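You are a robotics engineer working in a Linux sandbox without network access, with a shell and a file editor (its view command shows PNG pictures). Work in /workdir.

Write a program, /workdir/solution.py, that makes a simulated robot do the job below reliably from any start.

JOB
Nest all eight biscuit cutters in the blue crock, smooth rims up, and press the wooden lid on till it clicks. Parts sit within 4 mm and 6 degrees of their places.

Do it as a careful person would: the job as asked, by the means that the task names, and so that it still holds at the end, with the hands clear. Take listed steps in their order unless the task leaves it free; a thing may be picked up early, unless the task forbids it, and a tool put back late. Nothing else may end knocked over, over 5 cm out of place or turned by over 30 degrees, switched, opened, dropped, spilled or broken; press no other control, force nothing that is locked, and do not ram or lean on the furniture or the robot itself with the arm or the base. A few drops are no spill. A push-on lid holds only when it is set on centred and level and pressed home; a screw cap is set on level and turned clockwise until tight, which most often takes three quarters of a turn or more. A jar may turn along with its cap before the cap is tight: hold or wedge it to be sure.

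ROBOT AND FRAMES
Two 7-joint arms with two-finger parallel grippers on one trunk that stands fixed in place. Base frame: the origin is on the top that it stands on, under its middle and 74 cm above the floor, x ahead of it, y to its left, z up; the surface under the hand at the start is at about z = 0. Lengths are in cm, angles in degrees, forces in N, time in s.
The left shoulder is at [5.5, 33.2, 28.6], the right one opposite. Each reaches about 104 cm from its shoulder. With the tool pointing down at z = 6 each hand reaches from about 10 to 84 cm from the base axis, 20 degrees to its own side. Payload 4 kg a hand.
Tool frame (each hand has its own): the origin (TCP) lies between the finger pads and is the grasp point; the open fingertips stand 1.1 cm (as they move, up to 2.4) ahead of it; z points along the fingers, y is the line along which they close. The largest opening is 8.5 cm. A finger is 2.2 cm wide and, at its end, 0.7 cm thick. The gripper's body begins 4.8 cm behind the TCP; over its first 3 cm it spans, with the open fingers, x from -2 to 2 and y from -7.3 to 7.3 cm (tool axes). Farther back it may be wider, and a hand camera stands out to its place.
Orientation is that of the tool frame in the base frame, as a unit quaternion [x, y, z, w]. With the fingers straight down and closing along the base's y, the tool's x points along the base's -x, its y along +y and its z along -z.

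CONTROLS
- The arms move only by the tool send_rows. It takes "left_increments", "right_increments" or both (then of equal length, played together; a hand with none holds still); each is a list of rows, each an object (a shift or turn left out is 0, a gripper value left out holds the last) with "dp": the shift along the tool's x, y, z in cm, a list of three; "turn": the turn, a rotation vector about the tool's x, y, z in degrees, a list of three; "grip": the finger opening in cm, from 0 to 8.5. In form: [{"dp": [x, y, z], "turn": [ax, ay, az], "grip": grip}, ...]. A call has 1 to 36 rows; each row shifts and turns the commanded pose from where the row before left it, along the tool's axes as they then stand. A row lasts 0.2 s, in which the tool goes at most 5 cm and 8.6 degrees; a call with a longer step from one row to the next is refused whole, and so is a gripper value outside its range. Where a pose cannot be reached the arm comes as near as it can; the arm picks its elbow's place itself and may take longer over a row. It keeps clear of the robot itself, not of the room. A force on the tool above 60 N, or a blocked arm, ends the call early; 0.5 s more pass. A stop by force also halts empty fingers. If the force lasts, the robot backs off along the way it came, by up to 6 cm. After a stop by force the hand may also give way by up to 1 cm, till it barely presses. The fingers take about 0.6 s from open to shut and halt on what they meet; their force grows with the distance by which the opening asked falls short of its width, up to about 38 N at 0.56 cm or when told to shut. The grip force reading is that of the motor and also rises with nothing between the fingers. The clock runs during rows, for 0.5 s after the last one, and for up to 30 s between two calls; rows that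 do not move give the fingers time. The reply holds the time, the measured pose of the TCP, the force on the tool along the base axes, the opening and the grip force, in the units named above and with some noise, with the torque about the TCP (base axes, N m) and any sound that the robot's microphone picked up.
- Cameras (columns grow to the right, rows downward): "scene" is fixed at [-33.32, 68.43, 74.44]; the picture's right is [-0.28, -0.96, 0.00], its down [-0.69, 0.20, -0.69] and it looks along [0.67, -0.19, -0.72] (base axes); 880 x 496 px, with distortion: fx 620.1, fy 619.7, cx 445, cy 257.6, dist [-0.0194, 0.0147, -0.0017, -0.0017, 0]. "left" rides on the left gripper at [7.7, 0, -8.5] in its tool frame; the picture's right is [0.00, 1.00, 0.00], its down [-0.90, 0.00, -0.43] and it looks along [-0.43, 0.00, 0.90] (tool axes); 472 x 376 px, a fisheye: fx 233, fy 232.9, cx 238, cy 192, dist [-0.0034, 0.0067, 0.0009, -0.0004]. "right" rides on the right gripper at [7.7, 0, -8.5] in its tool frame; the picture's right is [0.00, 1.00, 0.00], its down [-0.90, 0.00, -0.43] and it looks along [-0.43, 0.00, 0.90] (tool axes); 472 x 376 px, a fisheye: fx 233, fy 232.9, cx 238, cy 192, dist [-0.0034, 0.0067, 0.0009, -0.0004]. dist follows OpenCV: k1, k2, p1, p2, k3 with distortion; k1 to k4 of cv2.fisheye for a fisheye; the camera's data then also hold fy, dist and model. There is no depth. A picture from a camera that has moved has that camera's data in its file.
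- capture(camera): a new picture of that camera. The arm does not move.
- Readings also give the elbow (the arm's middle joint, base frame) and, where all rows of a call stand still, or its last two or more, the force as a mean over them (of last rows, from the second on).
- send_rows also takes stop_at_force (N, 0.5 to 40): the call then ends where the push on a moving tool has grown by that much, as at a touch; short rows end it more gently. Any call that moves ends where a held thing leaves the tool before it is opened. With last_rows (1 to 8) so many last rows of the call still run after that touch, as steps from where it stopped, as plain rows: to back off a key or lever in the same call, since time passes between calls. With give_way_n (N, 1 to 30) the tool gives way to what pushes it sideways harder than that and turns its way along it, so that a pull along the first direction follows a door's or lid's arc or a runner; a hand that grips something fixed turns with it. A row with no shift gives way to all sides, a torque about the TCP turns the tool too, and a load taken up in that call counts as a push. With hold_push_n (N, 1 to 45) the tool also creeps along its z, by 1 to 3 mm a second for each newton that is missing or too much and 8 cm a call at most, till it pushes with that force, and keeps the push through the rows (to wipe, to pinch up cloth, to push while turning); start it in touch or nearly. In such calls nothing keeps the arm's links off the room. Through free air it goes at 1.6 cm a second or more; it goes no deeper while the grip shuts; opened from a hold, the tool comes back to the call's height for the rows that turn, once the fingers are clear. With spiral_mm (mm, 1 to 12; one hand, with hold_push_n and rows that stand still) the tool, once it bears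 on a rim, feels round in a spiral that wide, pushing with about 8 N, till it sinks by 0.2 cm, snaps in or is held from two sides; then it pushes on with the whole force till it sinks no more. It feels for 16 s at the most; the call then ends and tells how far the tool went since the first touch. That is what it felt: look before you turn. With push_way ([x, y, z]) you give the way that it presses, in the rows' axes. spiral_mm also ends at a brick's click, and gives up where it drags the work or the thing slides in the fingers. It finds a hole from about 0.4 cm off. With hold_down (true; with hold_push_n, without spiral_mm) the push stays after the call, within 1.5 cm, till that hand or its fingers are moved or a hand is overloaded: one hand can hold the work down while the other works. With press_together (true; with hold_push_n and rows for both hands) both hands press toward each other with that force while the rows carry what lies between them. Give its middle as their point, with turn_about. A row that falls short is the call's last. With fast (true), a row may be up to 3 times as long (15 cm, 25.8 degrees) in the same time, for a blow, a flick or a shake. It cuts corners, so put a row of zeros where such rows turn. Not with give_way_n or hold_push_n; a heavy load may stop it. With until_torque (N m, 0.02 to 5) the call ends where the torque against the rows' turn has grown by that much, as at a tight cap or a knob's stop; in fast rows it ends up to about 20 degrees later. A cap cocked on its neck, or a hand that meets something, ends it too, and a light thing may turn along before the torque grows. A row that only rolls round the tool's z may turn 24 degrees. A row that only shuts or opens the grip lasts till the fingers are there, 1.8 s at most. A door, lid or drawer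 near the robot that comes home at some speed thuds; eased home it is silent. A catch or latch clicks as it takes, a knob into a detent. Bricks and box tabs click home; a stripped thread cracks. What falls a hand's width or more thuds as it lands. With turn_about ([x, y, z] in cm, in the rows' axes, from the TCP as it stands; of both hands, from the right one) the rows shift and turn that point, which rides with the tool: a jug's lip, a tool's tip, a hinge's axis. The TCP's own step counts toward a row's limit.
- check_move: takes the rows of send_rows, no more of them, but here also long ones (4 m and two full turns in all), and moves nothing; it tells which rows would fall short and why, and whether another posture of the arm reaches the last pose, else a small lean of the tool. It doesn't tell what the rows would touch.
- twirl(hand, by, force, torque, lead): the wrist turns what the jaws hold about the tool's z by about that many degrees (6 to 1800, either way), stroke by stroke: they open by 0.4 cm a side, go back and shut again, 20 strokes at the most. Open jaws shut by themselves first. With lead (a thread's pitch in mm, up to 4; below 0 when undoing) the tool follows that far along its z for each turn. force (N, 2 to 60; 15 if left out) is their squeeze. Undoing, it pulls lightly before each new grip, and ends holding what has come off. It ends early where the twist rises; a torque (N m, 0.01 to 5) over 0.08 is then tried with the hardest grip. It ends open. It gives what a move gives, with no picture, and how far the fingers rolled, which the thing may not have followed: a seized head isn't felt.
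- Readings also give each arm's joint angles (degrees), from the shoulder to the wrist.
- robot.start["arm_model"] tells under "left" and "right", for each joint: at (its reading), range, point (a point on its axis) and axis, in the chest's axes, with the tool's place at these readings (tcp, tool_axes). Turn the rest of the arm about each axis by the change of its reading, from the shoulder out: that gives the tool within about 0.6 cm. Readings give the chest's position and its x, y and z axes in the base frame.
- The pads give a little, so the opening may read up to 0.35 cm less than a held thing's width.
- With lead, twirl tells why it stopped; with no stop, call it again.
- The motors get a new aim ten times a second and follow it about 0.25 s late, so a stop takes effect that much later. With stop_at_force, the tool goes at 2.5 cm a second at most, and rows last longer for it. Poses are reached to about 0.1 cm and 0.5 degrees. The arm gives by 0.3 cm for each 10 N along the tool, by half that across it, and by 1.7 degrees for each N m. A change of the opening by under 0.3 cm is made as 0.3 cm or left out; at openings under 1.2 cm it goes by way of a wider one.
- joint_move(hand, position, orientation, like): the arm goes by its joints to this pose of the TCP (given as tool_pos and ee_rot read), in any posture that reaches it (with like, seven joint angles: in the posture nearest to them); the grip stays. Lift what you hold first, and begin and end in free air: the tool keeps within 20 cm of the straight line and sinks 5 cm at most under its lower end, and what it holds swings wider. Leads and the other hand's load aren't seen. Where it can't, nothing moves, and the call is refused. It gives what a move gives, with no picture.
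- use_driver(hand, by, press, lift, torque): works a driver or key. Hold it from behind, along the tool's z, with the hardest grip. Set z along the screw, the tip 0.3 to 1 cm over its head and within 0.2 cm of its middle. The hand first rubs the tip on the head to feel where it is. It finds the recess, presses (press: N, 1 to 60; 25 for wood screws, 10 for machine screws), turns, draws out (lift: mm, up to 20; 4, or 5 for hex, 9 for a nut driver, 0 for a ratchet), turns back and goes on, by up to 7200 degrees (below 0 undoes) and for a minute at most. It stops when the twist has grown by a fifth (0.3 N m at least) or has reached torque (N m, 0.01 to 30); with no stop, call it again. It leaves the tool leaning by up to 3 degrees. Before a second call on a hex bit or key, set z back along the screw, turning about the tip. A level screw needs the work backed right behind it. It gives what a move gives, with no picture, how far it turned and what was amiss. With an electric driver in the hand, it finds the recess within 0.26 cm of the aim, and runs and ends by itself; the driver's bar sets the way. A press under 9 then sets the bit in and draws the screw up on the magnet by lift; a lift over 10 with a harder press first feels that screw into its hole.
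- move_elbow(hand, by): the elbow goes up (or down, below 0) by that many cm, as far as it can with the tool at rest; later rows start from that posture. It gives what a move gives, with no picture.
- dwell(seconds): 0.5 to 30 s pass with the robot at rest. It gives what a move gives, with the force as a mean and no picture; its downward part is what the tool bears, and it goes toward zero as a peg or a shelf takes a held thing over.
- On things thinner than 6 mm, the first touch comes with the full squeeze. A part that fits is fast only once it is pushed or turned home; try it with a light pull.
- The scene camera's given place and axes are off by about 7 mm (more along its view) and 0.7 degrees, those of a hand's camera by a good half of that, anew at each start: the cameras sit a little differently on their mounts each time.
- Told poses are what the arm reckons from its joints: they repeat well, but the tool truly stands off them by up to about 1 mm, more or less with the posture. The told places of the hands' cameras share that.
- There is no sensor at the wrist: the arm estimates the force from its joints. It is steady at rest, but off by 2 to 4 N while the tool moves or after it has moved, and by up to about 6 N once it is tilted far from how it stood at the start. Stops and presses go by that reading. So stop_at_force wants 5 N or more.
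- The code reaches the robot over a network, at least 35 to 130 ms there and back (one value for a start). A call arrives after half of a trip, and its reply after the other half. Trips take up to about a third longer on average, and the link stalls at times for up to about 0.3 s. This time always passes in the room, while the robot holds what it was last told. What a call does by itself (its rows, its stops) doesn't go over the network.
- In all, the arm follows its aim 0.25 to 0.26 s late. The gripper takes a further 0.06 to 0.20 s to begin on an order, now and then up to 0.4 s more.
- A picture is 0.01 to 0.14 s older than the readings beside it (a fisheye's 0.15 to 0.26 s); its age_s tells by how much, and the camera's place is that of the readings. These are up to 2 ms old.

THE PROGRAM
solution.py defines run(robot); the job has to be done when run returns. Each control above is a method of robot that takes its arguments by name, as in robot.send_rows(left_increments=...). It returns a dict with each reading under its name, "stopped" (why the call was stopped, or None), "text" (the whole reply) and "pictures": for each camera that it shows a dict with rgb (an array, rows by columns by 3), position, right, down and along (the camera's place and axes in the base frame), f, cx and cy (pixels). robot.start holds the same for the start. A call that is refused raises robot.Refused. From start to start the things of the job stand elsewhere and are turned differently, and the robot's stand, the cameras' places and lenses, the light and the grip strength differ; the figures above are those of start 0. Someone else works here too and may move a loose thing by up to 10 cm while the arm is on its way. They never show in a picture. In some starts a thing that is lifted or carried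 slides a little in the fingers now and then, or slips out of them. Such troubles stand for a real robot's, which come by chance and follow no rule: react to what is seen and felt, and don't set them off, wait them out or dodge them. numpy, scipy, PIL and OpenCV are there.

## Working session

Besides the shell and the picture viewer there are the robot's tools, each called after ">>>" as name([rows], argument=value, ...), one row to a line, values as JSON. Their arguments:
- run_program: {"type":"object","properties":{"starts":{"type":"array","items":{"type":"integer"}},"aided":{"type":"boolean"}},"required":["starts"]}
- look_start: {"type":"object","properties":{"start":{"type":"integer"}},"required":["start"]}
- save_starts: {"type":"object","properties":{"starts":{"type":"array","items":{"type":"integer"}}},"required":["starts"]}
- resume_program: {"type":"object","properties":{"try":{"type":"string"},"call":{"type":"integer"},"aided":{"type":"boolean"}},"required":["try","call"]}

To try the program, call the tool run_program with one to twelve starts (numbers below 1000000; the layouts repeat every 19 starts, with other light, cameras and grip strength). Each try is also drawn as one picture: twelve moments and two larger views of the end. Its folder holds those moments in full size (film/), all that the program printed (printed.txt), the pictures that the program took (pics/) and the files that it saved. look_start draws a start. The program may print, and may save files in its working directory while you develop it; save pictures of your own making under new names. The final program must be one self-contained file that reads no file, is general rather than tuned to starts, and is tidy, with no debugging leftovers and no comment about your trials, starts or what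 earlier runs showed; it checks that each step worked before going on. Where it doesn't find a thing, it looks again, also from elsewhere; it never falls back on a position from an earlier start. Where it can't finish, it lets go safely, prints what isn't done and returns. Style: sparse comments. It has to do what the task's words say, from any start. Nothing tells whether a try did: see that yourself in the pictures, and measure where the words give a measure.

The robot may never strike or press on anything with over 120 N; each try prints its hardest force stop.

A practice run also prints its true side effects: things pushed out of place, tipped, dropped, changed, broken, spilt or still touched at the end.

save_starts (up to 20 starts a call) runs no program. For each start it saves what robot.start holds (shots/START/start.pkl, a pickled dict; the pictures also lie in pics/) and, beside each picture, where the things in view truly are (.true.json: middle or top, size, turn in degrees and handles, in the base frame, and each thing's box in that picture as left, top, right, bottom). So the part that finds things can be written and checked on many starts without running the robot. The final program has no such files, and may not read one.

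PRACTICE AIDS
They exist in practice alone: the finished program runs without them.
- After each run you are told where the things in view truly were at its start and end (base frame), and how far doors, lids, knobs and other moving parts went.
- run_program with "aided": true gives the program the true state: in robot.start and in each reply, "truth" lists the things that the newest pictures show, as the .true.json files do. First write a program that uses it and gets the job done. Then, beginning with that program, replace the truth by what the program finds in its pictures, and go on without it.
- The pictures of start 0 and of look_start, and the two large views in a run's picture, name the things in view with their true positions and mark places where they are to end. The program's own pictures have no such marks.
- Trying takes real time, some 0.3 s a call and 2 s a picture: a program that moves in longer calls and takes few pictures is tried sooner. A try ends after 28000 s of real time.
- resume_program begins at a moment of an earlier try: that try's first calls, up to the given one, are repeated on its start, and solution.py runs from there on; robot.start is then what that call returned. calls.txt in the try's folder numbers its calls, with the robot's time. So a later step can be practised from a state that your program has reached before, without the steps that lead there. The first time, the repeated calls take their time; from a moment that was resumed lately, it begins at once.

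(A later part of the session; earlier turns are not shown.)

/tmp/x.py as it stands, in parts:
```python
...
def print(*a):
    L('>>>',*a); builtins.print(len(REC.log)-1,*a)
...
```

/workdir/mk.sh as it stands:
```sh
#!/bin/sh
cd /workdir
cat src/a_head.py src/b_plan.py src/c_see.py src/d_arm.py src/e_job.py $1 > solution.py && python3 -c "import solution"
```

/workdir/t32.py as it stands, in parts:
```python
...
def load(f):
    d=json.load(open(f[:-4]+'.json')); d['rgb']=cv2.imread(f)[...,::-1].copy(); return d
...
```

```bash
cd /workdir && cat src/c_see.py
```

```text
# ---------------------------------------------------------------- seeing
# A thing's anchor is the centre of its plainest circle.

TABLE_RGB = np.array([160.0, 140.0, 112.0], np.float32)
# hue in shade and in light, hue tolerance and least saturation, in a picture balanced on the table's colour
COLOURS = {'teal': (-148, -148, 17, 0.20), 'green': (135, 142, 34, 0.17), 'yellow': (82, 84, 11, 0.33),
           'orange': (50, 63, 10, 0.33), 'red': (31, 33, 15, 0.30), 'pink': (2, -8, 22, 0.15),
           'purple': (-64, -68, 30, 0.14), 'crock': (-120, -120, 15, 0.17)}
BEAD, FLUTE = 0.12, 0.8
ANCHOR_HEIGHT = {**dict.fromkeys(CUTTERS, CUTTER_HEIGHT - 0.08), 'crock': 3.6, 'lid': 1.2}
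# the corners of each thing's section, as radius and height over the anchor
PROFILES = {name: np.array([(r, -0.03), (r - 0.05, -ANCHOR_HEIGHT[name])]) for name, r in CUTTERS.items()}
PROFILES['crock'] = np.array([(5.1, -0.1), (5.2, -0.6), (4.75, 0.8)])
PROFILES['lid'] = np.array([(5.25, 0.0), (5.25, -1.2), (5.1, 0.2)])


class View:
    """A picture of a hand's fisheye camera. The mount corrects the camera's told place and axes."""

    def __init__(self, picture, mount, gain=1.0):
        self.lens, self.found = picture, set()
        self.told = np.array(picture['position']), np.array([picture[k] for k in ('right', 'down', 'along')]).T
        self.remount(mount)
        self.rgb = picture['rgb'].astype(np.float32) * gain
        smooth = cv2.GaussianBlur(self.rgb, (0, 0), 0.7)
        red, green, blue = np.log(smooth + 10).transpose(2, 0, 1)
        a, b = (red - green) / 2 ** 0.5, (red + green - 2 * blue) / 6 ** 0.5
        hue, saturation, value = np.degrees(np.arctan2(b - 0.1, a - 0.04)), np.hypot(a - 0.04, b - 0.1), smooth.max(2)
        self.like = {}
        for name, (dark, light, tolerance, least) in COLOURS.items():
            off = abs((hue - dark - (light - dark) * ramp(value, 30, 130) + 180) % 360 - 180)
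            self.like[name] = ramp(off, 1.4 * tolerance, 0.7 * tolerance) * ramp(saturation, 0.75 * least, 1.2 * least)
        palest = np.interp(value, [40, 100, 190], [0.21, 0.15, 0.065])
        self.table = (b > palest) & (b < 0.42) & (abs(a - 0.42 * b) < 0.055)
        self.like['white'] = ramp(np.hypot(a - 0.01, b - 0.02), 0.17, 0.1) * ramp(value, 60, 100) * ~self.table
        lit = ramp(value, 30, 100)
        redness = np.interp(a - 0.55 * b - 0.03 * lit, [-0.025, 0.005, 0.11, 0.15], [0, 1, 1, 0])
        self.like['lid'] = np.float32(redness) * ramp(b + 0.17 * lit, 0.24, 0.3)

    def remount(self, mount):
        self.position, self.axes = mounted(*self.told, mount)

    def project(self, points):
        seen = ((points - self.position) @ self.axes).astype(np.float32)
        across = np.hypot(seen[..., 0], seen[..., 1]) + 1e-6
        angle = np.arctan2(across, seen[..., 2])
        scale = angle * np.polyval(np.float32([*self.lens['dist'][::-1], 1]), np.minimum(angle, 1.4) ** 2) / across
        focal, centre = np.float32([[self.lens['f'], self.lens['fy']], [self.lens['cx'], self.lens['cy']]])
        return seen[..., :2] * scale[..., None] * focal + centre

    @staticmethod
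    def read(image, pixels):
        rows = pixels.reshape(len(pixels), -1, 2)
        return cv2.remap(image, rows, None, cv2.INTER_LINEAR).reshape(pixels.shape[:-1] + image.shape[2:])

    def sample(self, image, points):
        return self.read(image, self.project(points))

    def balance(self):
        """The gains that give the table, the commonest colour ahead of the robot, its standard colour."""
        top = self.sample(self.rgb, lattice(np.arange(12, 56.0), np.arange(-8, 40.0), [0.0])).reshape(-1, 3)
        top = np.log(top[top.min(1) > 25])
        tint = top - top[:, 1:2]
        alike = np.linalg.norm(tint[:, None] - tint, axis=-1) < 0.06
        table = alike[alike.sum(1).argmax()]
        return TABLE_RGB / np.exp(np.median(tint[table], 0) + np.median(top[table, 1]))

    def edge(self, points, across, reach):
        """The contrast across the edge at these points, their pixels, and a step outward."""
        pixels = self.project(points)
        step = unit(self.project(points + 0.1 * across) - pixels) * np.float32(reach)
        contrast = np.linalg.norm(self.read(self.rgb, pixels - step) - self.read(self.rgb, pixels + step), axis=-1)
        return contrast / (contrast + 40), pixels, step

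    def support(self, name, anchors, axes, reach=1.2, nested=False):
        """How plainly each edge of the thing shows, all round, for each anchor and axis."""
        outward = ring(axes, 64)
        anchors, axes, found = anchors[:, None], axes[..., None, :], []
        rim = anchors + (RADIUS[name] - BEAD) * outward
        across = unit(np.cross(rim - self.position, np.cross(axes, outward)))
        if name in CUTTERS:
            colour = self.sample(self.like[name], rim)
            found += [colour * self.edge(rim + side * BEAD * across, across, reach)[0] for side in (1, -1)]
        if not nested:
            lean = np.stack([dot(outward, across), dot(axes, across)], -1)
            corner = PROFILES[name][(lean @ PROFILES[name].T).argmax(-1)]
            silhouette = anchors + corner[..., :1] * outward + corner[..., 1:] * axes
            contrast, pixels, step = self.edge(silhouette, across, reach)
            inside, outside = (self.read(self.like[name], pixels + side * 2.5 * step) for side in (-1, 1))
            found.append(contrast * inside * (1 - outside))
        return np.stack(found, -1)

    def fit(self, name, anchor, axis=UP, spread=1.0, hinge=None, nested=False):
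        """Fits the thing's edges near the anchor; given a hinge, it may also be tilted about that line."""
        ray = unit(anchor - self.position)
        pixel = np.linalg.norm(anchor - self.position) / self.lens['f']
        size = RADIUS[name] / pixel
        moves = np.vstack([ring(ray, 4)[:2], ray * self.lens['f'] / size]) * pixel
        step = max(spread / pixel / 7, 1.0)
        steps = lattice(np.arange(-7, 8), np.arange(-7, 8), [0], [0]).reshape(-1, 4)
        near = lattice(*[[0, -1, 1]] * 3, [0] if hinge is None else [0, -1, 1]).reshape(-1, 4)
        for _ in range(40):
            anchors = anchor + step * steps[:, :3] @ moves
            axes = axis if hinge is None else unit(axis + np.outer(step * steps[:, 3] / size, np.cross(hinge, axis)))
            best = self.support(name, anchors, axes, max(0.8 * step, 1.0), nested).mean((1, 2)).argmax()
            anchor, axis = anchors[best], axis if hinge is None else axes[best]
            if best == 0 or steps is not near:
                step *= 0.5
            steps = near
            if step < 0.06:
                break
        support = self.support(name, anchor[None], axis, nested=nested)[0]
        return Fit(anchor, axis, float(support.mean()), float((support.max(1) > 0.2).mean()))

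    def has(self, name, anchor, axis=UP, within=0.3, least=0.2):
        """Whether the thing shows where it is due."""
        fit, ray = self.fit(name, anchor, axis, 0.6), unit(anchor - self.position)
        depth = (fit.anchor - anchor) @ ray
        aside = np.linalg.norm(fit.anchor - anchor - depth * ray)
        return fit.score > least and abs(depth) < 4 * within and aside < within

    def vacated(self, name, anchor):
        """Whether bare table shows where the thing stood, and its edges do not."""
        disc = anchor + np.vstack([share * RADIUS[name] * ring(UP, 32) for share in (0.3, 0.6, 0.9)])
        return self.sample(self.bare_table(), disc).mean() > 0.05 and not self.has(name, anchor, within=0.7, least=0.1)

    def at_height(self, point, height):
        """The point on the same line of sight at that height."""
        return self.position + (point - self.position) * (height - self.position[2]) / (point[2] - self.position[2])

    def shows(self, point):
        column, row = self.project(point)
        return 10 < column < self.rgb.shape[1] - 10 and 10 < row < self.rgb.shape[0] - 50

    def guesses(self, name, count):
        """The places where the picture has most of a ring or disc of the thing's colour and size."""
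        cell = 0.3
        places = lattice(np.arange(-5, 85, cell), np.arange(-35, 95, cell), [ANCHOR_HEIGHT[name]])[:, :, 0]
        from_middle = np.linalg.norm(lattice(*[np.arange(-24, 25) * cell] * 2), axis=-1) - RADIUS[name]
        body = (from_middle < 0) & (from_middle > (-0.6 if name in CUTTERS else -1.2))
        halo = (from_middle > 0.8) & (from_middle < 1.8)
        score = cv2.filter2D(self.sample(self.like[name], places), -1, body / body.sum() - 0.8 * halo / halo.sum())
        peaks = (score == ndimage.maximum_filter(score, 13)) & (score > 0.15)
        return places[peaks][np.argsort(-score[peaks])[:count]]

    def find(self, name, expected=None):
        """The thing standing on the table, or None. Away from where it is expected it has to show more plainly."""
        def standing(guess, least_score, least_cover):
            if apart(guess, self.position) > 1.6 * (self.position[2] - guess[2]):
                return None
            fit = self.fit(name, guess)
            anchor = self.at_height(fit.anchor, ANCHOR_HEIGHT[name])
            seen, due = (RADIUS[name] * self.lens['f'] / np.linalg.norm(point - self.position)
                         for point in (fit.anchor, anchor))
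            if fit.score > least_score and fit.cover > least_cover and abs(seen - due + 0.5) < 1.2 + 0.04 * due:
                return Fit(anchor, UP, fit.score, fit.cover)
            return None

        plain = 0.5 if name in CUTTERS and name != 'white' else 0.43
        fits = [standing(expected, 0.28, 0.5)] if expected is not None and self.shows(expected) else []
        if not any(fit and fit.score > plain for fit in fits):
            fits += [standing(guess, plain, 0.75) for guess in self.guesses(name, 2)]
        return max(filter(None, fits), key=lambda fit: fit.score, default=None)

    def blobs(self, name, places):
        """The connected parts of this grid of places that have the thing's colour, as arrays of places."""
        mask = np.uint8(self.sample(self.like[name], places) > 0.3)
        for operation in (cv2.MORPH_CLOSE, cv2.MORPH_OPEN):
            mask = cv2.morphologyEx(mask, operation, np.ones((3, 3)))
        labels, count = ndimage.label(mask)
        return [places[labels == label + 1] for label in range(count)]

    def patches(self, name, walls):
        """The middles of the patches on the table that have the thing's colour and about its size."""
        cell = 0.15
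        places = lattice(np.arange(-2, walls[0], cell), np.arange(-35, walls[1], cell), [2.0])[:, :, 0]
        found = []
        for blob in self.blobs(name, places):
            middle, radius = cv2.minEnclosingCircle(np.float32(blob[:, :2]))
            if (len(blob) * cell ** 2 > 1.5 * RADIUS[name] and 0.7 * RADIUS[name] < radius < 1.5 * RADIUS[name] + 2.5
                    and apart(np.array(middle), self.position) < 1.3 * self.position[2]):
                found.append(np.array([*middle, 2.0]))
        return sorted(found, key=lambda middle: apart(middle, self.position))

    def outline(self, name, point):
        """The normals of planes through the camera that touch the thing's patch at this point all round."""
        ray = point - self.position
        outward = ring(unit(ray), 36)
        places = point + lattice(*[np.arange(-12, 12, 0.07)] * 2) @ outward[[0, 9]]
        blobs = self.blobs(name, places)
        if not blobs:
            return np.empty((0, 3))
        blob = max(blobs, key=lambda blob: np.exp(-dot(blob - point, blob - point) / (RADIUS[name] + 2) ** 2).sum())
        reach = ((blob - point) @ outward.T).max(0) - 0.04
        return unit(outward - np.outer(reach, ray) / (ray @ ray))

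    def fluting(self, name, centre, facing):
        """How strongly flutes show along a circle on the cutter's wall, near the end that faces so."""
        count = int(2 * np.pi * RADIUS[name] / 0.1)
        outward = ring(facing, count)
        wall = centre + (RADIUS[name] - BEAD) * outward
        shade = np.log(self.sample(self.rgb, wall) + 10)
        shade -= ndimage.gaussian_filter1d(shade, 3, 0, mode='wrap')
        wave = np.exp(2j * np.pi * round(0.1 * count / FLUTE) * np.arange(count) / count)
        strength = np.linalg.norm(ndimage.gaussian_filter1d(shade * wave[:, None], 8, 0, mode='wrap'), axis=-1)
        eye = unit(self.position - wall)
        return strength[(dot(eye, outward) > 0.3) | (eye @ facing > 0.3)]

    def bare_table(self):
        table = cv2.morphologyEx(np.uint8(self.table), cv2.MORPH_OPEN, np.ones((3, 3)))
        patches = ndimage.label(table)[0]
        return np.float32(np.bincount(patches.ravel(), table.ravel())[patches] > 1500)

    def table_edges(self):
        """How far ahead and to the left the picture shows the table to end in a long straight edge."""
        xs, ys = np.arange(10, 100, 0.25), np.arange(0, 110, 0.25)
        table = self.sample(self.bare_table(), lattice(xs, ys, [0.0]))[..., 0] > 0.5
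        edges = []
        for ends in ((table * xs[:, None]).max(0), (table * ys).max(1)):
            straight = (abs(ends[:, None] - ends) < 0.3).sum(1) > 40
            edges.append((ends * straight).max())
        return np.array(edges)

    def skyline(self):
        """For each cell of the map, the least height at which the table can be seen past it."""
        levels = MAP_Z[MAP_Z < 30]
        clear = self.sample(self.bare_table(), lattice(MAP_X, MAP_Y, levels)) > 0.9
        clear[..., -1] = True
        return levels[clear.argmax(-1)]


@dataclass
class Fit:
    anchor: np.ndarray
    axis: np.ndarray
    score: float
    cover: float


def middle_of(name, anchor, axis):
    return anchor + (HEIGHT[name] / 2 - ANCHOR_HEIGHT[name]) * axis


def envelope(name, fit):
    """The upright cylinder round a thing: x, y, radius and top."""
    x, y, z = middle_of(name, fit.anchor, fit.axis)
    lean, half = np.hypot(*fit.axis[:2]), HEIGHT[name] / 2
    return x, y, np.hypot(RADIUS[name], half * lean), z + RADIUS[name] * lean + half * abs(fit.axis[2])


def locate(name, views, patch):
    """How the thing lies, by its outlines in these views of a patch; None if they are not the thing's."""
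    outlines = [view.outline(name, patch) for view in views]
    if sum(len(outline) > 0 for outline in outlines) < 2:
        return None
    normals = np.vstack(outlines)
    offsets = np.concatenate([outline @ view.position for outline, view in zip(outlines, views)])

    def gaps(x):
        along = normals @ unit(x[3:])
        corners = np.stack([np.sqrt(1.0001 - along ** 2), along], 1) @ PROFILES[name].T
        return np.append(normals @ x[:3] + corners.max(1) - offsets, x[3:] @ x[3:] - 1)

    starts = [UP] + (list(unit(ring(UP, 8)[:4] + 0.2 * UP)) if name in CUTTERS else [])
    tries = [least_squares(gaps, [*patch, *axis], loss='soft_l1', f_scale=0.2) for axis in starts]
    tries = [least_squares(gaps, result.x, loss='cauchy', f_scale=0.08) for result in tries]
    best = min(tries, key=lambda result: result.cost)
    axis, cover = unit(best.x[3:]), (abs(best.fun) < 0.2).mean()
    middle = middle_of(name, best.x[:3], axis)
    if cover < 0.58 or apart(middle, patch) > RADIUS[name] + 4 or not 0.8 < middle[2] < 10:
        return None
    if abs(axis[2]) > 0.97 and abs(middle[2] - HEIGHT[name] / 2) < 0.5:
        axis, middle[2] = np.sign(axis[2]) * UP, HEIGHT[name] / 2
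    elif abs(axis[2]) < 0.15 and abs(middle[2] - RADIUS[name]) < 0.5:
        axis, middle[2] = unit(axis * [1, 1, 0]), RADIUS[name]
    if name in CUTTERS:
        ahead, behind = (np.median(np.concatenate([view.fluting(name, middle + 1.4 * end, end) for view in views]))
                         if end[2] > -0.8 else 0.065 for end in (axis, -axis))
        axis = axis if ahead < behind else -axis
    else:
        axis = axis * np.sign(axis[2] + 1e-9)
    return Fit(middle - middle_of(name, 0, axis), axis, 1.0, cover)


def mounted(position, axes, mount):
    return position + axes @ mount[:3], axes @ Rotation.from_rotvec(mount[3:], degrees=True).as_matrix()


@dataclass
class Sighting:
    side: str
    position: np.ndarray
    axes: np.ndarray
    ray: np.ndarray
    height: float
    landmark: int


def sighted(sightings, mount):
    """Where the lines of sight meet the heights of their things."""
    positions, axes = mounted(np.array([s.position for s in sightings]), np.array([s.axes for s in sightings]), mount)
    rays = np.einsum('nij,nj->ni', axes, [s.ray for s in sightings])
    return positions + rays * (([s.height for s in sightings] - positions[:, 2]) / rays[:, 2])[:, None]


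class Scene:
    """What the pictures have shown: the things' places, the walls, the clutter and the cameras' mounts."""

    def __init__(self, pictures):
        self.mounts = {side: np.zeros(6) for side in SIGN}
        self.gains = {side: View(pictures[side], self.mounts[side]).balance() for side in SIGN}
        self.calibrated, self.charted = set(), {side: [] for side in SIGN}
        self.latest, self.sightings = {}, []
        self.fallen, self.lost = {}, {}
        self.landmarks = itertools.count()
        self.touched = set()
        self.walls = np.array([55.0, 38.0])
        self.skyline = np.full((len(MAP_X), len(MAP_Y)), 28.0)

    def place(self, name):
        sighting = self.latest.get(name)
        return sighted([sighting], self.mounts[sighting.side])[0] if sighting else None

    def knows(self, name):
        return name in self.latest or name in self.fallen

    def last_known(self, name):
        if name in self.fallen:
            return self.fallen[name].anchor
        return self.place(name) if name in self.latest else self.lost.get(name)

    def lose(self, name, near):
        """Forgets where the thing is, but for a point to begin the search at."""
        self.lost[name] = np.array([*near[:2], ANCHOR_HEIGHT[name]])
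        self.latest.pop(name, None)
        self.fallen.pop(name, None)

    def study(self, side, picture, names):
        """Looks in the picture for these things standing on the table."""
        view = View(picture, self.mounts[side], self.gains[side])
        for name in names:
            before = self.place(name)
            fit = view.find(name, self.last_known(name))
            if fit is None:
                continue
            doubt = 0.4 if side in self.calibrated else 3.0
            unmoved = before is not None and name not in self.touched and apart(before, fit.anchor) < doubt
            landmark = self.latest[name].landmark if unmoved else next(self.landmarks)
            ray = unit(fit.anchor - view.position)
            self.latest[name] = Sighting(side, *view.told, ray @ view.axes, ANCHOR_HEIGHT[name], landmark)
            self.touched.discard(name)
            view.found.add(name)
            if fit.cover > 0.9 and ray[2] < -0.6:
                self.sightings.append(self.latest[name])
        if side in self.calibrated:
            self.calibrate(side)
        self.chart(side, view)
        return view

    def calibrate(self, side):
        """Finds the mount with which the sightings of each landmark agree. Returns whether there are enough."""
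        sightings = [s for s in self.sightings if s.side == side]
        group = np.unique([s.landmark for s in sightings], return_inverse=True)[1]
        if len(sightings) - len(set(group)) < 4:
            return False
        rays = np.array([s.axes @ s.ray for s in sightings])
        weights = -rays[:, 2] / (0.03 + 0.0012 * np.array([s.position[2] for s in sightings]))

        def errors(mount):
            places = sighted(sightings, mount)[:, :2]
            sums = np.stack([np.bincount(group, column * weights ** 2) for column in places.T], 1)
            means = sums / np.bincount(group, weights ** 2)[:, None]
            return np.concatenate([((places - means[group]) * weights[:, None]).ravel(), mount / 0.6])

        self.mounts[side] = least_squares(errors, self.mounts[side], loss='soft_l1').x
        if side not in self.calibrated:
            self.calibrated.add(side)
            for view in self.charted[side]:
                self.chart(side, view)
        return True

    def chart(self, side, view):
        view.remount(self.mounts[side])
        if side not in self.calibrated:
            self.charted[side].append(view)
        if view.position[2] > 22:
            self.walls = np.maximum(self.walls, view.table_edges() - (0.6 if side in self.calibrated else 2.2))
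        self.skyline = np.minimum(self.skyline, view.skyline())

    def room(self, limbs, shunned):
        cells = lattice(MAP_X, MAP_Y)
        cylinders = {name: (*self.place(name)[:2], RADIUS[name], HEIGHT[name]) for name in self.latest}
        for x, y, radius, _ in cylinders.values():
            self.skyline[apart(cells, np.array([x, y])) < radius + 2.5] = 0
        cylinders.update({name: envelope(name, fit) for name, fit in self.fallen.items()})
        inside = (cells[..., 0] > 15) & (cells < self.walls - 2).all(-1)
        tops = ndimage.maximum_filter(ndimage.grey_opening(self.skyline * inside, 2), 3)[..., None]
        empty = (MAP_Z > tops) | (tops == 0)
        empty[0, 0, 0] = False
        return Room(*self.walls, ndimage.distance_transform_edt(empty, [1, 1, MAP_Z[1]]), cylinders, limbs, shunned)
```

```bash
cd /workdir && ./mk.sh dev_log.py && echo ok; for d in runs/*/; do if [ -f $d/dev.txt ] && grep -q "NEST.*true \[" $d/dev.txt; then echo -n "$d "; fi; done
```

```text
ok
runs/008_start19/ runs/008_start27/ runs/008_start29/ runs/008_start32/ runs/008_start37/ runs/009_start29/ runs/009_start34/ runs/009_start41/ runs/009_start42/ runs/009_start44/ runs/009_start45/ runs/009_start47/ runs/009_start49/ runs/009_start50/ runs/009_start52/ runs/009_start54/ runs/009_start55/ runs/012_start7/ runs/014_start11/ runs/014_start12/ runs/014_start16/ runs/014_start4/ runs/014_start6/ runs/014_start9/ runs/015_start16/ runs/015_start29/ runs/015_start32/ runs/015_start41/ runs/015_start49/ runs/015_start52/ runs/016_start0/ runs/016_start3/ runs/016_start5/ runs/016_start8/ runs/017_start10/ runs/017_start13/ runs/017_start14/ runs/017_start17/ runs/017_start2/ runs/020_start13/ runs/020_start7/ runs/022_start205/ runs/022_start206/ 
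```

>>> run_program(starts=[214,207], aided=true)

```text
start 214: the program ran to its end; ended at 383 s after 277 calls; force stops 0; side effects: none; picture: runs/024_start214/film.png
truly, at the start (base frame, cm): stoneware crock middle [36.2, 20.3, 2.2], turned -98.0 degrees; white biscuit cutter middle [50.0, 14.1, 1.6], turned 99.0 degrees; teal biscuit cutter middle [19.6, 40.4, 1.6], turned 143.0 degrees; green biscuit cutter middle [25.1, 19.7, 1.6], turned -1.0 degrees; yellow biscuit cutter middle [47.8, 28.0, 1.6], turned 91.0 degrees; orange biscuit cutter middle [31.9, 5.3, 1.6], turned 30.0 degrees; red biscuit cutter middle [26.1, -4.7, 1.6], turned 36.0 degrees; pink biscuit cutter middle [32.7, 32.4, 1.6], turned -27.0 degrees; purple biscuit cutter middle [19.0, 31.8, 1.6], turned -33.0 degrees; wooden lid middle [47.5, -1.5, 1.8], turned 20.0 degrees; gingerbread door gable middle [42.4, -18.8, 5.2], turned -90.0 degrees; gingerbread side wall middle [38.6, -18.8, 3.6], turned -90.0 degrees; gingerbread side wall middle [34.8, -18.8, 3.6], turned -90.0 degrees; gingerbread back gable middle [46.2, -18.8, 5.2], turned -90.0 degrees; wall biscuit holder middle [40.5, -18.8, 0.9], turned -90.0 degrees; gingerbread roof panel middle [27.0, -18.8, 1.1], turned 0.0 degrees
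truly, at the end (base frame, cm): stoneware crock middle [36.2, 20.3, 2.2], turned -98.0 degrees; white biscuit cutter middle [36.2, 20.4, 2.6], turned 100.0 degrees; teal biscuit cutter middle [36.1, 20.4, 2.6], turned 142.0 degrees; green biscuit cutter middle [36.1, 20.3, 2.6], turned -2.0 degrees; yellow biscuit cutter middle [36.2, 20.4, 2.6], turned 91.0 degrees; orange biscuit cutter middle [36.2, 20.5, 2.6], turned 30.0 degrees; red biscuit cutter middle [36.2, 20.4, 2.6], turned 38.0 degrees; pink biscuit cutter middle [36.2, 20.4, 2.6], turned -28.0 degrees; purple biscuit cutter middle [36.2, 20.5, 2.6], turned -29.0 degrees; wooden lid middle [36.2, 20.3, 5.4], turned 20.0 degrees; gingerbread side wall middle [34.8, -18.8, 3.6], turned -90.0 degrees; gingerbread side wall middle [38.6, -18.8, 3.6], turned -90.0 degrees; gingerbread door gable middle [42.4, -18.8, 5.2], turned -90.0 degrees; gingerbread back gable middle [46.2, -18.8, 5.2], turned -90.0 degrees; wall biscuit holder middle [40.5, -18.8, 0.9], turned -90.0 degrees; gingerbread roof panel middle [27.0, -18.8, 1.1], turned 0.0 degrees
277 All eight cutters are nested and the lid has clicked home.

start 207: the program ran to its end; ended at 403 s after 302 calls; force stops 0; side effects: none; picture: runs/024_start207/film.png
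truly, at the start (base frame, cm): stoneware crock middle [37.7, 20.2, 2.2], turned -110.0 degrees; white biscuit cutter middle [58.4, 30.9, 1.6], turned 145.0 degrees; teal biscuit cutter middle [31.9, 36.8, 1.6], turned 122.0 degrees; green biscuit cutter middle [25.0, 14.7, 1.6], turned -9.0 degrees; yellow biscuit cutter middle [16.1, 23.8, 1.6], turned -70.0 degrees; orange biscuit cutter middle [25.7, 25.6, 1.6], turned 64.0 degrees; red biscuit cutter middle [30.5, -1.2, 1.6], turned -3.0 degrees; pink biscuit cutter middle [25.0, 7.0, 1.6], turned -15.0 degrees; purple biscuit cutter middle [16.1, 3.7, 1.6], turned 12.0 degrees; wooden lid middle [54.9, 4.7, 1.8], turned -102.0 degrees; gingerbread door gable middle [42.4, -18.8, 5.2], turned -90.0 degrees; gingerbread side wall middle [38.6, -18.8, 3.6], turned -90.0 degrees; gingerbread side wall middle [34.8, -18.8, 3.6], turned -90.0 degrees; gingerbread back gable middle [46.2, -18.8, 5.2], turned -90.0 degrees; wall biscuit holder middle [40.5, -18.8, 0.9], turned -90.0 degrees; gingerbread roof panel middle [27.0, -18.8, 1.1], turned 0.0 degrees
truly, at the end (base frame, cm): stoneware crock middle [37.8, 20.3, 2.2], turned -110.0 degrees; white biscuit cutter middle [37.7, 20.3, 2.6], turned 137.0 degrees; teal biscuit cutter middle [37.7, 20.3, 2.6], turned 75.0 degrees; green biscuit cutter middle [37.8, 20.2, 2.6], turned -12.0 degrees; yellow biscuit cutter middle [37.8, 20.2, 2.6], turned -68.0 degrees; orange biscuit cutter middle [37.8, 20.3, 2.6], turned 61.0 degrees; red biscuit cutter middle [37.9, 20.3, 2.6], turned -4.0 degrees; pink biscuit cutter middle [37.9, 20.3, 2.6], turned -13.0 degrees; purple biscuit cutter middle [37.9, 20.4, 2.6], turned 11.0 degrees; wooden lid middle [37.8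, 20.3, 5.4], turned -102.0 degrees; gingerbread door gable middle [42.4, -18.8, 5.2], turned -90.0 degrees; gingerbread side wall middle [38.6, -18.8, 3.6], turned -90.0 degrees; gingerbread side wall middle [34.8, -18.8, 3.6], turned -90.0 degrees; gingerbread back gable middle [46.2, -18.8, 5.2], turned -90.0 degrees; wall biscuit holder middle [40.5, -18.8, 0.9], turned -90.0 degrees; gingerbread roof panel middle [27.0, -18.8, 1.1], turned 0.0 degrees
63 Trying again: teal has slid too far in the fingers
302 All eight cutters are nested and the lid has clicked home.
```

```bash
cd /workdir && grep -E "NEST|HELD|>>>" runs/024_start214/dev.txt | cut -c1-170; echo; grep -E "NEST|HELD|>>>" runs/024_start207/dev.txt | cut -c1-170; ls runs/023_start214; cat runs/023_start214/printed.txt
```

```text
      HELD white raw [ 0.02 -0.03 -0.  ] s0.57  left [ 0.01  0.09 -0.05] 0
      HELD white raw [ 0.02 -0.01 -0.02] s0.54  left [-0.03  0.03 -0.01] 0
      NEST white True [ 0.02 -0.02] z 4.12 s 0.77 c 1.00 true [-0.1  0.1  0.4]
      HELD teal raw [-0.29  0.01 -0.18] s0.57 SLID left [-0.01 -0.06 -0.09] 2
      NEST white True [-0.04  0.07] z 4.08 s 0.78 c 1.00 true [-0.1  0.1  0.4]
      HELD teal raw [ 0.01 -0.01 -0.03] s0.53  left [-0.02  0.04 -0.1 ] 2
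      NEST teal True [-0.09  0.07] z 4.20 s 0.65 c 1.00 true [-0.1  0.1  0.4]
      HELD green raw [ 0.   -0.01  0.  ] s0.55  left [-0.04 -0.01  0.05] 0
      NEST teal True [-0.11  0.06] z 4.23 s 0.62 c 1.00 true [-0.1  0.1  0.4]
      HELD green raw [ 0. -0.  0.] s0.54  left [ 0.05  0.03 -0.  ] 0
      NEST green True [-0.1   0.01] z 4.16 s 0.64 c 1.00 true [-0.1  0.   0.4]
      HELD yellow raw [-0.02 -0.04  0.04] s0.49  left [-0.03 -0.06  0.04] 0
      NEST green True [-0.11  0.02] z 4.15 s 0.57 c 1.00 true [-0.1  0.   0.4]
      HELD yellow raw [-0.   -0.03  0.03] s0.53  left [0.   0.04 0.04] 0
      NEST yellow True [-0.05  0.08] z 4.10 s 0.74 c 1.00 true [-0.1  0.1  0.4]
      HELD orange raw [-0.09 -0.08  0.09] s0.50  left [0.01 0.02 0.04] 0
      NEST yellow True [-0.11  0.05] z 4.17 s 0.72 c 1.00 true [-0.1  0.1  0.4]
      HELD orange raw [-0.05 -0.02  0.06] s0.47  left [ 0.01 -0.03 -0.04] 0
      NEST orange True [-0.05  0.11] z 4.11 s 0.61 c 0.98 true [0.  0.2 0.4]
      HELD red raw [ 0.03  0.04 -0.02] s0.50  left [-0.03 -0.04  0.  ] 0
      NEST orange True [-0.03  0.11] z 4.08 s 0.60 c 1.00 true [0.  0.2 0.4]
      HELD red raw [ 0.04  0.05 -0.01] s0.48  left [-0.03 -0.01 -0.03] 0
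      NEST red True [0.02 0.13] z 4.08 s 0.57 c 1.00 true [0.  0.1 0.4]
      HELD pink raw [ 0.1  -0.05 -0.17] s0.50  left [-0.05  0.03  0.05] 0
      NEST red True [-0.03  0.1 ] z 4.04 s 0.56 c 1.00 true [0.  0.1 0.4]
      HELD pink raw [ 0.06 -0.02 -0.15] s0.49  left [-0.07  0.01  0.02] 0
      NEST pink True [-0.03  0.12] z 4.07 s 0.73 c 1.00 true [0.  0.1 0.4]
      HELD purple raw [-0.05 -0.01  0.09] s0.54  left [ 0.07 -0.04  0.01] 1
      NEST pink True [0.01 0.1 ] z 4.19 s 0.76 c 1.00 true [0.  0.1 0.4]
      HELD purple raw [ 0.02 -0.01 -0.05] s0.44  left [ 0.04 -0.03  0.  ] 1
      NEST purple True [0.01 0.22] z 4.29 s 0.66 c 1.00 true [0.  0.2 0.4]
      HELD lid raw [-0.02 -0.01  0.04] s0.51  left [ 0.    0.04 -0.02] 0
      HELD lid raw [-0.03 -0.01  0.03] s0.57  left [ 0.04  0.   -0.02] 0
      HELD lid raw [ 0.07 -0.02 -0.02] s0.51  left [ 0.02 -0.04  0.03] 0
>>> All eight cutters are nested and the lid has clicked home.

      HELD white raw [ 0.01 -0.01 -0.01] s0.55  left [-0.05  0.06 -0.  ] 0
      HELD white raw [ 0.01 -0.02 -0.01] s0.53  left [ 0.03 -0.01 -0.  ] 0
      NEST white True [0.03 0.04] z 4.02 s 0.76 c 1.00 true [0.  0.1 0.4]
      HELD teal raw [-0.01 -0.   -0.49] s0.53 SLID left [0.02 0.03 0.04] 0
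      NEST white True [-0.01  0.06] z 4.06 s 0.75 c 1.00 true [0.  0.1 0.4]
      HELD teal raw [-0.1   0.   -0.65] s0.53 SLID left [-0.04  0.02  0.05] 1
>>> Trying again: teal has slid too far in the fingers
      NEST teal False [1.28 0.36] z 3.58 s 0.00 c 0.00 true [10.2 -5.2 -0.6]
      HELD teal raw [0.01 0.02 0.01] s0.52  left [-0.05 -0.01  0.04] 0
      NEST white True [0.01 0.02] z 4.05 s 0.73 c 0.95 true [0.  0.1 0.4]
      HELD teal raw [ 0.03  0.01 -0.6 ] s0.52 SLID left [-0.02  0.01 -0.  ] 0
      NEST teal True [-0.02  0.01] z 4.04 s 0.68 c 1.00 true [0.  0.1 0.4]
      HELD green raw [ 0.03  0.   -0.03] s0.51  left [-0.01  0.03 -0.04] 0
      NEST teal True [-0.09  0.03] z 4.06 s 0.59 c 1.00 true [0.  0.1 0.4]
      HELD green raw [0.   0.02 0.  ] s0.48  left [-0.02 -0.02  0.01] 0
      NEST green True [ 0.01 -0.04] z 4.10 s 0.62 c 1.00 true [0.1 0.  0.4]
      HELD yellow raw [ 0.02  0.   -0.07] s0.48  left [-0.04  0.01  0.01] 0
      NEST green True [ 0.03 -0.02] z 4.09 s 0.55 c 0.98 true [0.1 0.  0.4]
      HELD yellow raw [-0.01  0.   -0.04] s0.54  left [ 0.04  0.05 -0.01] 0
      NEST yellow True [0.1  0.01] z 4.12 s 0.74 c 1.00 true [0.1 0.  0.4]
      HELD orange raw [ 0.05 -0.02  0.01] s0.56  left [0.03 0.04 0.03] 0
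      NEST yellow True [ 0.05 -0.01] z 4.09 s 0.74 c 1.00 true [0.1 0.  0.4]
      HELD orange raw [0.   0.01 0.04] s0.54  left [0.02 0.09 0.  ] 0
      NEST orange True [0.06 0.11] z 4.08 s 0.67 c 1.00 true [0.1 0.1 0.4]
      HELD red raw [ 0.03 -0.03 -0.02] s0.52  left [ 0.07  0.04 -0.07] 0
      NEST orange True [0.07 0.09] z 4.05 s 0.66 c 1.00 true [0.1 0.1 0.4]
      HELD red raw [ 0.08 -0.03 -0.05] s0.47  left [ 0.02  0.01 -0.05] 0
      NEST red True [0.14 0.11] z 4.04 s 0.62 c 0.98 true [0.2 0.1 0.4]
      HELD pink raw [-0.01  0.01 -0.01] s0.53  left [ 0.05  0.04 -0.05] 0
      NEST red True [0.11 0.1 ] z 4.00 s 0.61 c 1.00 true [0.2 0.1 0.4]
      HELD pink raw [ 0.03 -0.01 -0.03] s0.48  left [0.03 0.06 0.02] 0
      NEST pink True [0.13 0.12] z 4.11 s 0.75 c 1.00 true [0.2 0.1 0.4]
      HELD purple raw [-0.02 -0.01  0.05] s0.51  left [ 0.02  0.01 -0.05] 0
      NEST pink True [0.15 0.13] z 4.07 s 0.78 c 1.00 true [0.2 0.1 0.4]
      HELD purple raw [ 0.11 -0.   -0.11] s0.50  left [-0.   -0.01  0.02] 0
      NEST purple True [0.13 0.17] z 3.75 s 0.69 c 1.00 true [0.2 0.2 0.4]
      HELD lid raw [ 0.01 -0.01  0.  ] s0.52  left [0.05 0.06 0.04] 0
      HELD lid raw [0.01 0.01 0.24] s0.56 SLID left [0.   0.03 0.05] 0
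      HELD lid raw [ 0.05  0.   -0.  ] s0.53  left [0.06 0.07 0.02] 0
>>> All eight cutters are nested and the lid has clicked home.
calls.txt
film
film.png
pics
printed.txt
solution.py
All eight cutters are nested and the lid has clicked home.
```

```bash
cd /workdir && python3 - <<'E'
import pickle
log=pickle.load(open('runs/024_start214/log.pkl','rb'))
for t in log[60][2].get('truth',[])[:4]: print(t)
E
grep -vE "^      (see|NEST|HELD)" runs/024_start214/dev.txt | sed -n 10,50p | cut -c1-200; cat strip.py; cat ends.py
```

```text
{'name': 'stoneware crock', 'centre': [36.2, 20.3, 2.2], 'size': [10.4, 10.4, 4.4], 'yaw': -98.0, 'tilt': 0, 'foot_top_z': [0.0, 4.4]}
{'name': 'white biscuit cutter', 'centre': [36.1, 20.4, 2.6], 'size': [8.3, 8.3, 3.2], 'yaw': 100.0, 'tilt': 0, 'foot_top_z': [1.0, 4.2]}
{'name': 'teal biscuit cutter', 'centre': [19.7, 40.4, 1.6], 'size': [7.5, 7.5, 3.2], 'yaw': 143.0, 'tilt': 0, 'foot_top_z': [0.0, 3.2]}
{'name': 'green biscuit cutter', 'centre': [25.1, 19.7, 1.6], 'size': [6.7, 6.6, 3.2], 'yaw': -1.0, 'tilt': 0, 'foot_top_z': [0.0, 3.2]}
 14   38.7 r pick/choose_arm/use/survey/look_over/travel/swing/joint_move [27.3  16.08 17.03] ph 0 [  67   37    2   80   -1   63 -119] w 8.52 F [0.5, 0.7, -0.7]    
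 17   41.4 r pick/grip                    [27.31 16.08 17.03] ph 0 [  67   37    2   80   -1   63 -119] w 8.52 F [0.6, 0.7, -0.7]    
 18   43.6 r pick/travel/swing/joint_move [45.97 19.79  8.67] ph 0 [  54   60    2   48   -2   72 -104] w 8.52 F [0.5, 0.8, -0.8]    
 21   47.1 r pick/move                    [50.03 14.13  6.52] ph 0 [ 47  59   1  56   0  66 -99] w 8.52 F [0.2, 1.8, -1.5]    
 24   50.2 r pick/close_in/feel_down/move [50.04 14.18  5.18] ph 0 [ 47  60   1  56  -1  64 -99] w 8.52 F [1.8, 0.9, 0.3]    
 25   52.1 r pick/close_in/feel_down/move [50.03 14.05  2.95] ph 0 [ 47  61   1  57  -1  62 -99] w 8.52 F [0.3, 0.4, -0.6]    
 26   53.8 r pick/close_in/grip           [50.03 14.06  2.98] ph 0 [ 47  61   1  57  -1  62 -99] w 8.25 F [0.3, 0.4, -0.4]    
 29   56.6 r pick/lift/move               [50.07 14.11  6.02] ph 0 [ 47  59   1  56  -1  65 -99] w 8.25 F [0.8, 0.5, -2.4] | white [0.02 0.06 0.04] t0   
 30   58.0 r pick/lift/move               [50.05 14.07  8.49] ph 0 [ 47  57   1  55  -1  68 -99] w 8.25 F [0.8, -0.4, -1.1] | white [0.   0.02 0.01] t0   
 31   59.8 r line_up/travel/swing/joint_move [31.75 25.94  9.32] ph 0 [  67   56    2   55   -2   69 -118] w 8.25 F [1.8, 0.6, -1.1] | white [-0.02  0.    0.04] t0   
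 34   63.3 r line_up/move                 [36.2  20.3   9.48] ph 0 [  61   52    1   64   -1   64 -112] w 8.25 F [-0.4, 1.8, -1.4] | white [ 0.06 -0.    0.  ] t0   
 37   66.3 r line_up/move                 [36.22 20.34  8.01] ph 0 [  61   53    1   65   -1   62 -112] w 8.25 F [-0.2, 0.9, -1.0] | white [-0.   -0.03  0.03] t0   
 38   67.5 r line_up/move                 [36.24 20.37  7.64] ph 0 [  61   54    1   65   -1   62 -112] w 8.25 F [0.7, 1.4, -1.2] | white [ 0.01  0.01 -0.04] t0   
 39   69.5 r nest/feel_down/move          [36.21 20.36  5.83] ph 0 [  61   55    1   66   -1   59 -112] w 8.25 F [0.8, 1.0, -1.1] | white [-0.04  0.06 -0.05] t0   
 40   70.8 r nest/let_go/grip             [36.23 20.36  5.83] ph 0 [  61   55    1   66   -1   59 -112] w 8.52 F [0.8, 1.0, -0.9]    
 41   72.9 r nest/let_go/move             [36.21 20.33  9.34] ph 0 [  61   52    1   64   -1   64 -112] w 8.52 F [0.7, 0.4, -1.3]    
 42   74.7 r nest/move                    [31.83 25.96  9.34] ph 0 [  67   57    2   55   -2   69 -118] w 8.52 F [1.1, -0.1, -1.3]    
 45   77.2 r pick/grip                    [31.85 25.94  9.33] ph 0 [  67   57    2   55   -2   69 -118] w 8.52 F [1.1, -0.3, -1.3]    
 46   80.1 r pick/travel/swing/joint_move [29.25 27.58  8.6 ] ph -6 [ 66  56   1  59  -8  63 -79] w 8.52 F [0.6, -0.5, -1.0]    
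 47   82.8 r pick/travel/swing/joint_move [27.09 29.31  8.35] ph -5 [ 66  55   1  63 -14  57 -41] w 8.52 F [0.6, -0.3, -1.4]    
 48   85.5 r pick/travel/swing/joint_move [25.42 30.85  8.27] ph 5 [ 66  54   0  67 -20  52  -3] w 8.52 F [0.0, -0.5, -2.2]    
 49   88.2 r pick/travel/swing/joint_move [24.23 32.15  8.48] ph 20 [ 65  53  -2  71 -26  45  35] w 8.52 F [-1.2, 1.3, -1.8]    
 50   91.0 r pick/travel/swing/joint_move [23.83 33.16  8.69] ph 28 [ 66  52   2  75 -37  41  77] w 8.52 F [0.6, 0.8, -2.4]    
 51   92.1 r pick/travel/swing/joint_move [24.07 32.8   7.03] ph 30 [ 64  54   0  75 -40  40  85] w 8.52 F [-0.4, 0.2, -2.0]    
 54   95.8 r pick/move                    [19.67 40.31  7.02] ph 30 [ 72  60   3  60 -37  45  72] w 8.52 F [0.1, -0.7, -1.2]    
 57   98.8 r pick/close_in/feel_down/move [19.62 40.32  5.67] ph 30 [ 71  61   2  61 -37  44  73] w 8.52 F [-0.2, -0.1, -0.7]    
 58  100.7 r pick/close_in/feel_down/move [19.73 40.27  3.44] ph 30 [ 71  63   1  61 -37  42  75] w 8.52 F [-0.2, -0.7, -0.8]    
 59  102.2 r pick/close_in/grip           [19.74 40.29  3.49] ph 30 [ 71  63   1  61 -37  42  75] w 7.41 F [-0.2, -0.5, -0.7]    
 62  105.2 r pick/lift/move               [19.76 40.34  6.51] ph 30 [ 72  60   4  61 -38  45  73] w 7.41 F [-0.7, 0.0, -2.1] | teal [-0.06  0.02 -0.01] t0   
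 63  106.6 r pick/lift/move               [19.76 40.29  9.01] ph 30 [ 72  58   4  60 -36  47  71] w 7.41 F [-1.0, -1.0, -2.5] | teal [-0.1  -0.   -0.03] t0   
 64  109.3 r line_up/travel/swing/joint_move [40.57 12.74  9.93] ph 30 [ 37  46   0  87 -39  51 109] w 7.41 F [-0.5, 0.8, -2.5] | teal [-0.23 -0.03 -0.32] t2   
 67  112.7 r line_up/move                 [36.05 20.57 10.01] ph 30 [ 47  48   0  82 -40  48 100] w 7.41 F [-0.1, -1.0, -1.8] | teal [-0.01 -0.05 -0.09] t2   
 70  115.7 r line_up/move                 [36.17 20.5   8.52] ph 30 [ 46  49  -1  83 -40  46 101] w 7.41 F [-0.9, -0.6, -1.5] | teal [-0.07  0.01 -0.11] t2   
 71  116.8 r line_up/move                 [36.   20.57  8.2 ] ph 30 [ 46  49  -1  83 -40  46 102] w 7.41 F [-1.2, -0.3, -1.3] | teal [-0.03 -0.   -0.11] t2   
 72  119.0 r nest/feel_down/move          [36.   20.53  6.43] ph 30 [ 46  51  -2  84 -41  44 103] w 7.41 F [-1.2, 1.2, -1.2] | teal [-0.01  0.02 -0.07] t2   
 73  119.9 r nest/let_go/grip             [36.02 20.54  6.46] ph 30 [ 46  51  -2  84 -41  44 103] w 8.31 F [-1.2, 1.2, -1.2]    
 74  122.3 r nest/let_go/move             [36.08 20.54  9.96] ph 30 [ 46  48  -1  82 -39  48 100] w 8.31 F [-0.2, 0.1, -2.3]    
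 75  124.2 r nest/move                    [40.6  12.72  9.99] ph 30 [ 37  46  -1  87 -39  50 109] w 8.31 F [-1.7, 0.5, -1.4]    
 78  127.2 r pick/grip                    [40.58 12.75  9.96] ph 30 [ 37  46  -1  87 -39  50 109] w 7.92 F [-1.9, 0.4, -1.4]    
 79  130.1 r pick/travel/swing/joint_move [31.53 17.04  8.63] ph 0 [62 46 -2 79  2 55 93] w 7.92 F [0.1, 0.5, -0.6]    
 82  133.3 r pick/move                    [25.04 19.63  7.04] ph -0 [69 48 -2 80  2 53 86] w 7.92 F [1.8, 0.5, -0.8]    
import sys,glob,cv2,numpy as np
r,a,b=sys.argv[1],int(sys.argv[2]),int(sys.argv[3]); out=sys.argv[4] if len(sys.argv)>4 else 'v/strip.png'
p=sorted(glob.glob(f'runs/{r}/pics/*.png'),key=lambda f:int(f.split('/')[-1].split('_')[0]))
p=[f for f in p if 'scene' not in f and not f.split('/')[-1].startswith('000')]
t=[]
for i,f in list(enumerate(p))[a:b]:
    im=cv2.resize(cv2.imread(f),(236,188),interpolation=cv2.INTER_AREA); cv2.putText(im,f'{i} '+f.split('/')[-1][:-4],(4,14),0,0.45,(0,0,255),1); t.append(im)
while len(t)%6: t.append(0*t[0])
cv2.imwrite(out,np.vstack([np.hstack(t[i:i+6]) for i in range(0,len(t),6)]))
print(len(p))
import sys,glob,cv2,numpy as np
runs=sorted(glob.glob(f'runs/{sys.argv[1]}*'))
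back=int(sys.argv[2]) if len(sys.argv)>2 else 8
tiles=[]
for r in runs:
    p=sorted(glob.glob(r+'/pics/*.png'),key=lambda f:int(f.split('/')[-1].split('_')[0]))
    col=[]
    for f in (p[-back],p[-1]):
        im=cv2.imread(f)[20:300,96:376].copy()
        cv2.putText(im,r.split('start')[1]+' '+f.split('/')[-1][:-4],(4,16),0,0.5,(0,0,255),2); col.append(im)
    tiles.append(np.vstack(col))
while len(tiles)%5: tiles.append(0*tiles[0])
cv2.imwrite('v/ends.png',np.vstack([np.hstack(tiles[i:i+5]) for i in range(0,len(tiles),5)]))
```

```bash
cd /workdir && cat t32.py; ls runs/023_start214/pics | grep png | tr '\n' ' '; python3 strip.py 023_start214 0 66 v/strip.png
```

```text
import json,glob,sys,cv2,numpy as np
from solution import *
np.set_printoptions(precision=2,suppress=True,linewidth=200)
def load(f):
    d=json.load(open(f[:-4]+'.json')); d['rgb']=cv2.imread(f)[...,::-1].copy(); return d
def pics(r): return sorted(glob.glob(r+'/pics/*.png'),key=lambda f:int(f.split('/')[-1].split('_')[0]))
def gain(r,side):
    return View(load(f'{r}/pics/000_{side}.png'),np.zeros(6)).balance()
if __name__=='__main__':
  for r in sorted(glob.glob('runs/018*')+glob.glob('runs/019*')):
    p=pics(r)
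    for k in ([-7,-11] if '116' in r else [-7]):
        side=p[k].split('_')[-1][:-4]; g=gain(r,side)
        V=[View(load(p[k+i]),np.zeros(6),g) for i in range(7 if k==-7 else 3)]
        f=V[0].find('lid')
        if f is None: print(r,'none'); continue
        out=[]
        for v in V[1:3]:
            h=v.fit('lid',f.anchor,UP,0.6); ray=unit(f.anchor-v.position); d=(h.anchor-f.anchor)@ray
            out.append('s %.2f c %.2f depth %.2f aside %.2f'%(h.score,h.cover,d,np.linalg.norm(h.anchor-f.anchor-d*ray)))
        print(r[5:],p[k+2][-12:],'find %.2f'%f.score,'|',' | '.join(out))
000_left.png 000_right.png 000_scene.png 013_right.png 017_right.png 021_right.png 026_right.png 029_right.png 035_right.png 041_right.png 045_right.png 055_right.png 067_right.png 070_right.png 076_right.png 082_right.png 086_right.png 096_right.png 100_right.png 104_right.png 110_right.png 116_right.png 120_right.png 129_right.png 134_right.png 137_right.png 143_right.png 148_right.png 152_right.png 161_right.png 165_right.png 168_right.png 174_right.png 179_right.png 183_right.png 191_right.png 196_right.png 199_right.png 205_right.png 210_right.png 213_right.png 222_right.png 226_right.png 230_right.png 235_right.png 240_right.png 244_right.png 252_right.png 257_right.png 260_right.png 265_right.png 271_right.png 274_right.png 282_right.png 287_right.png 290_right.png 295_right.png 300_right.png 304_right.png 309_right.png 315_right.png 58
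```

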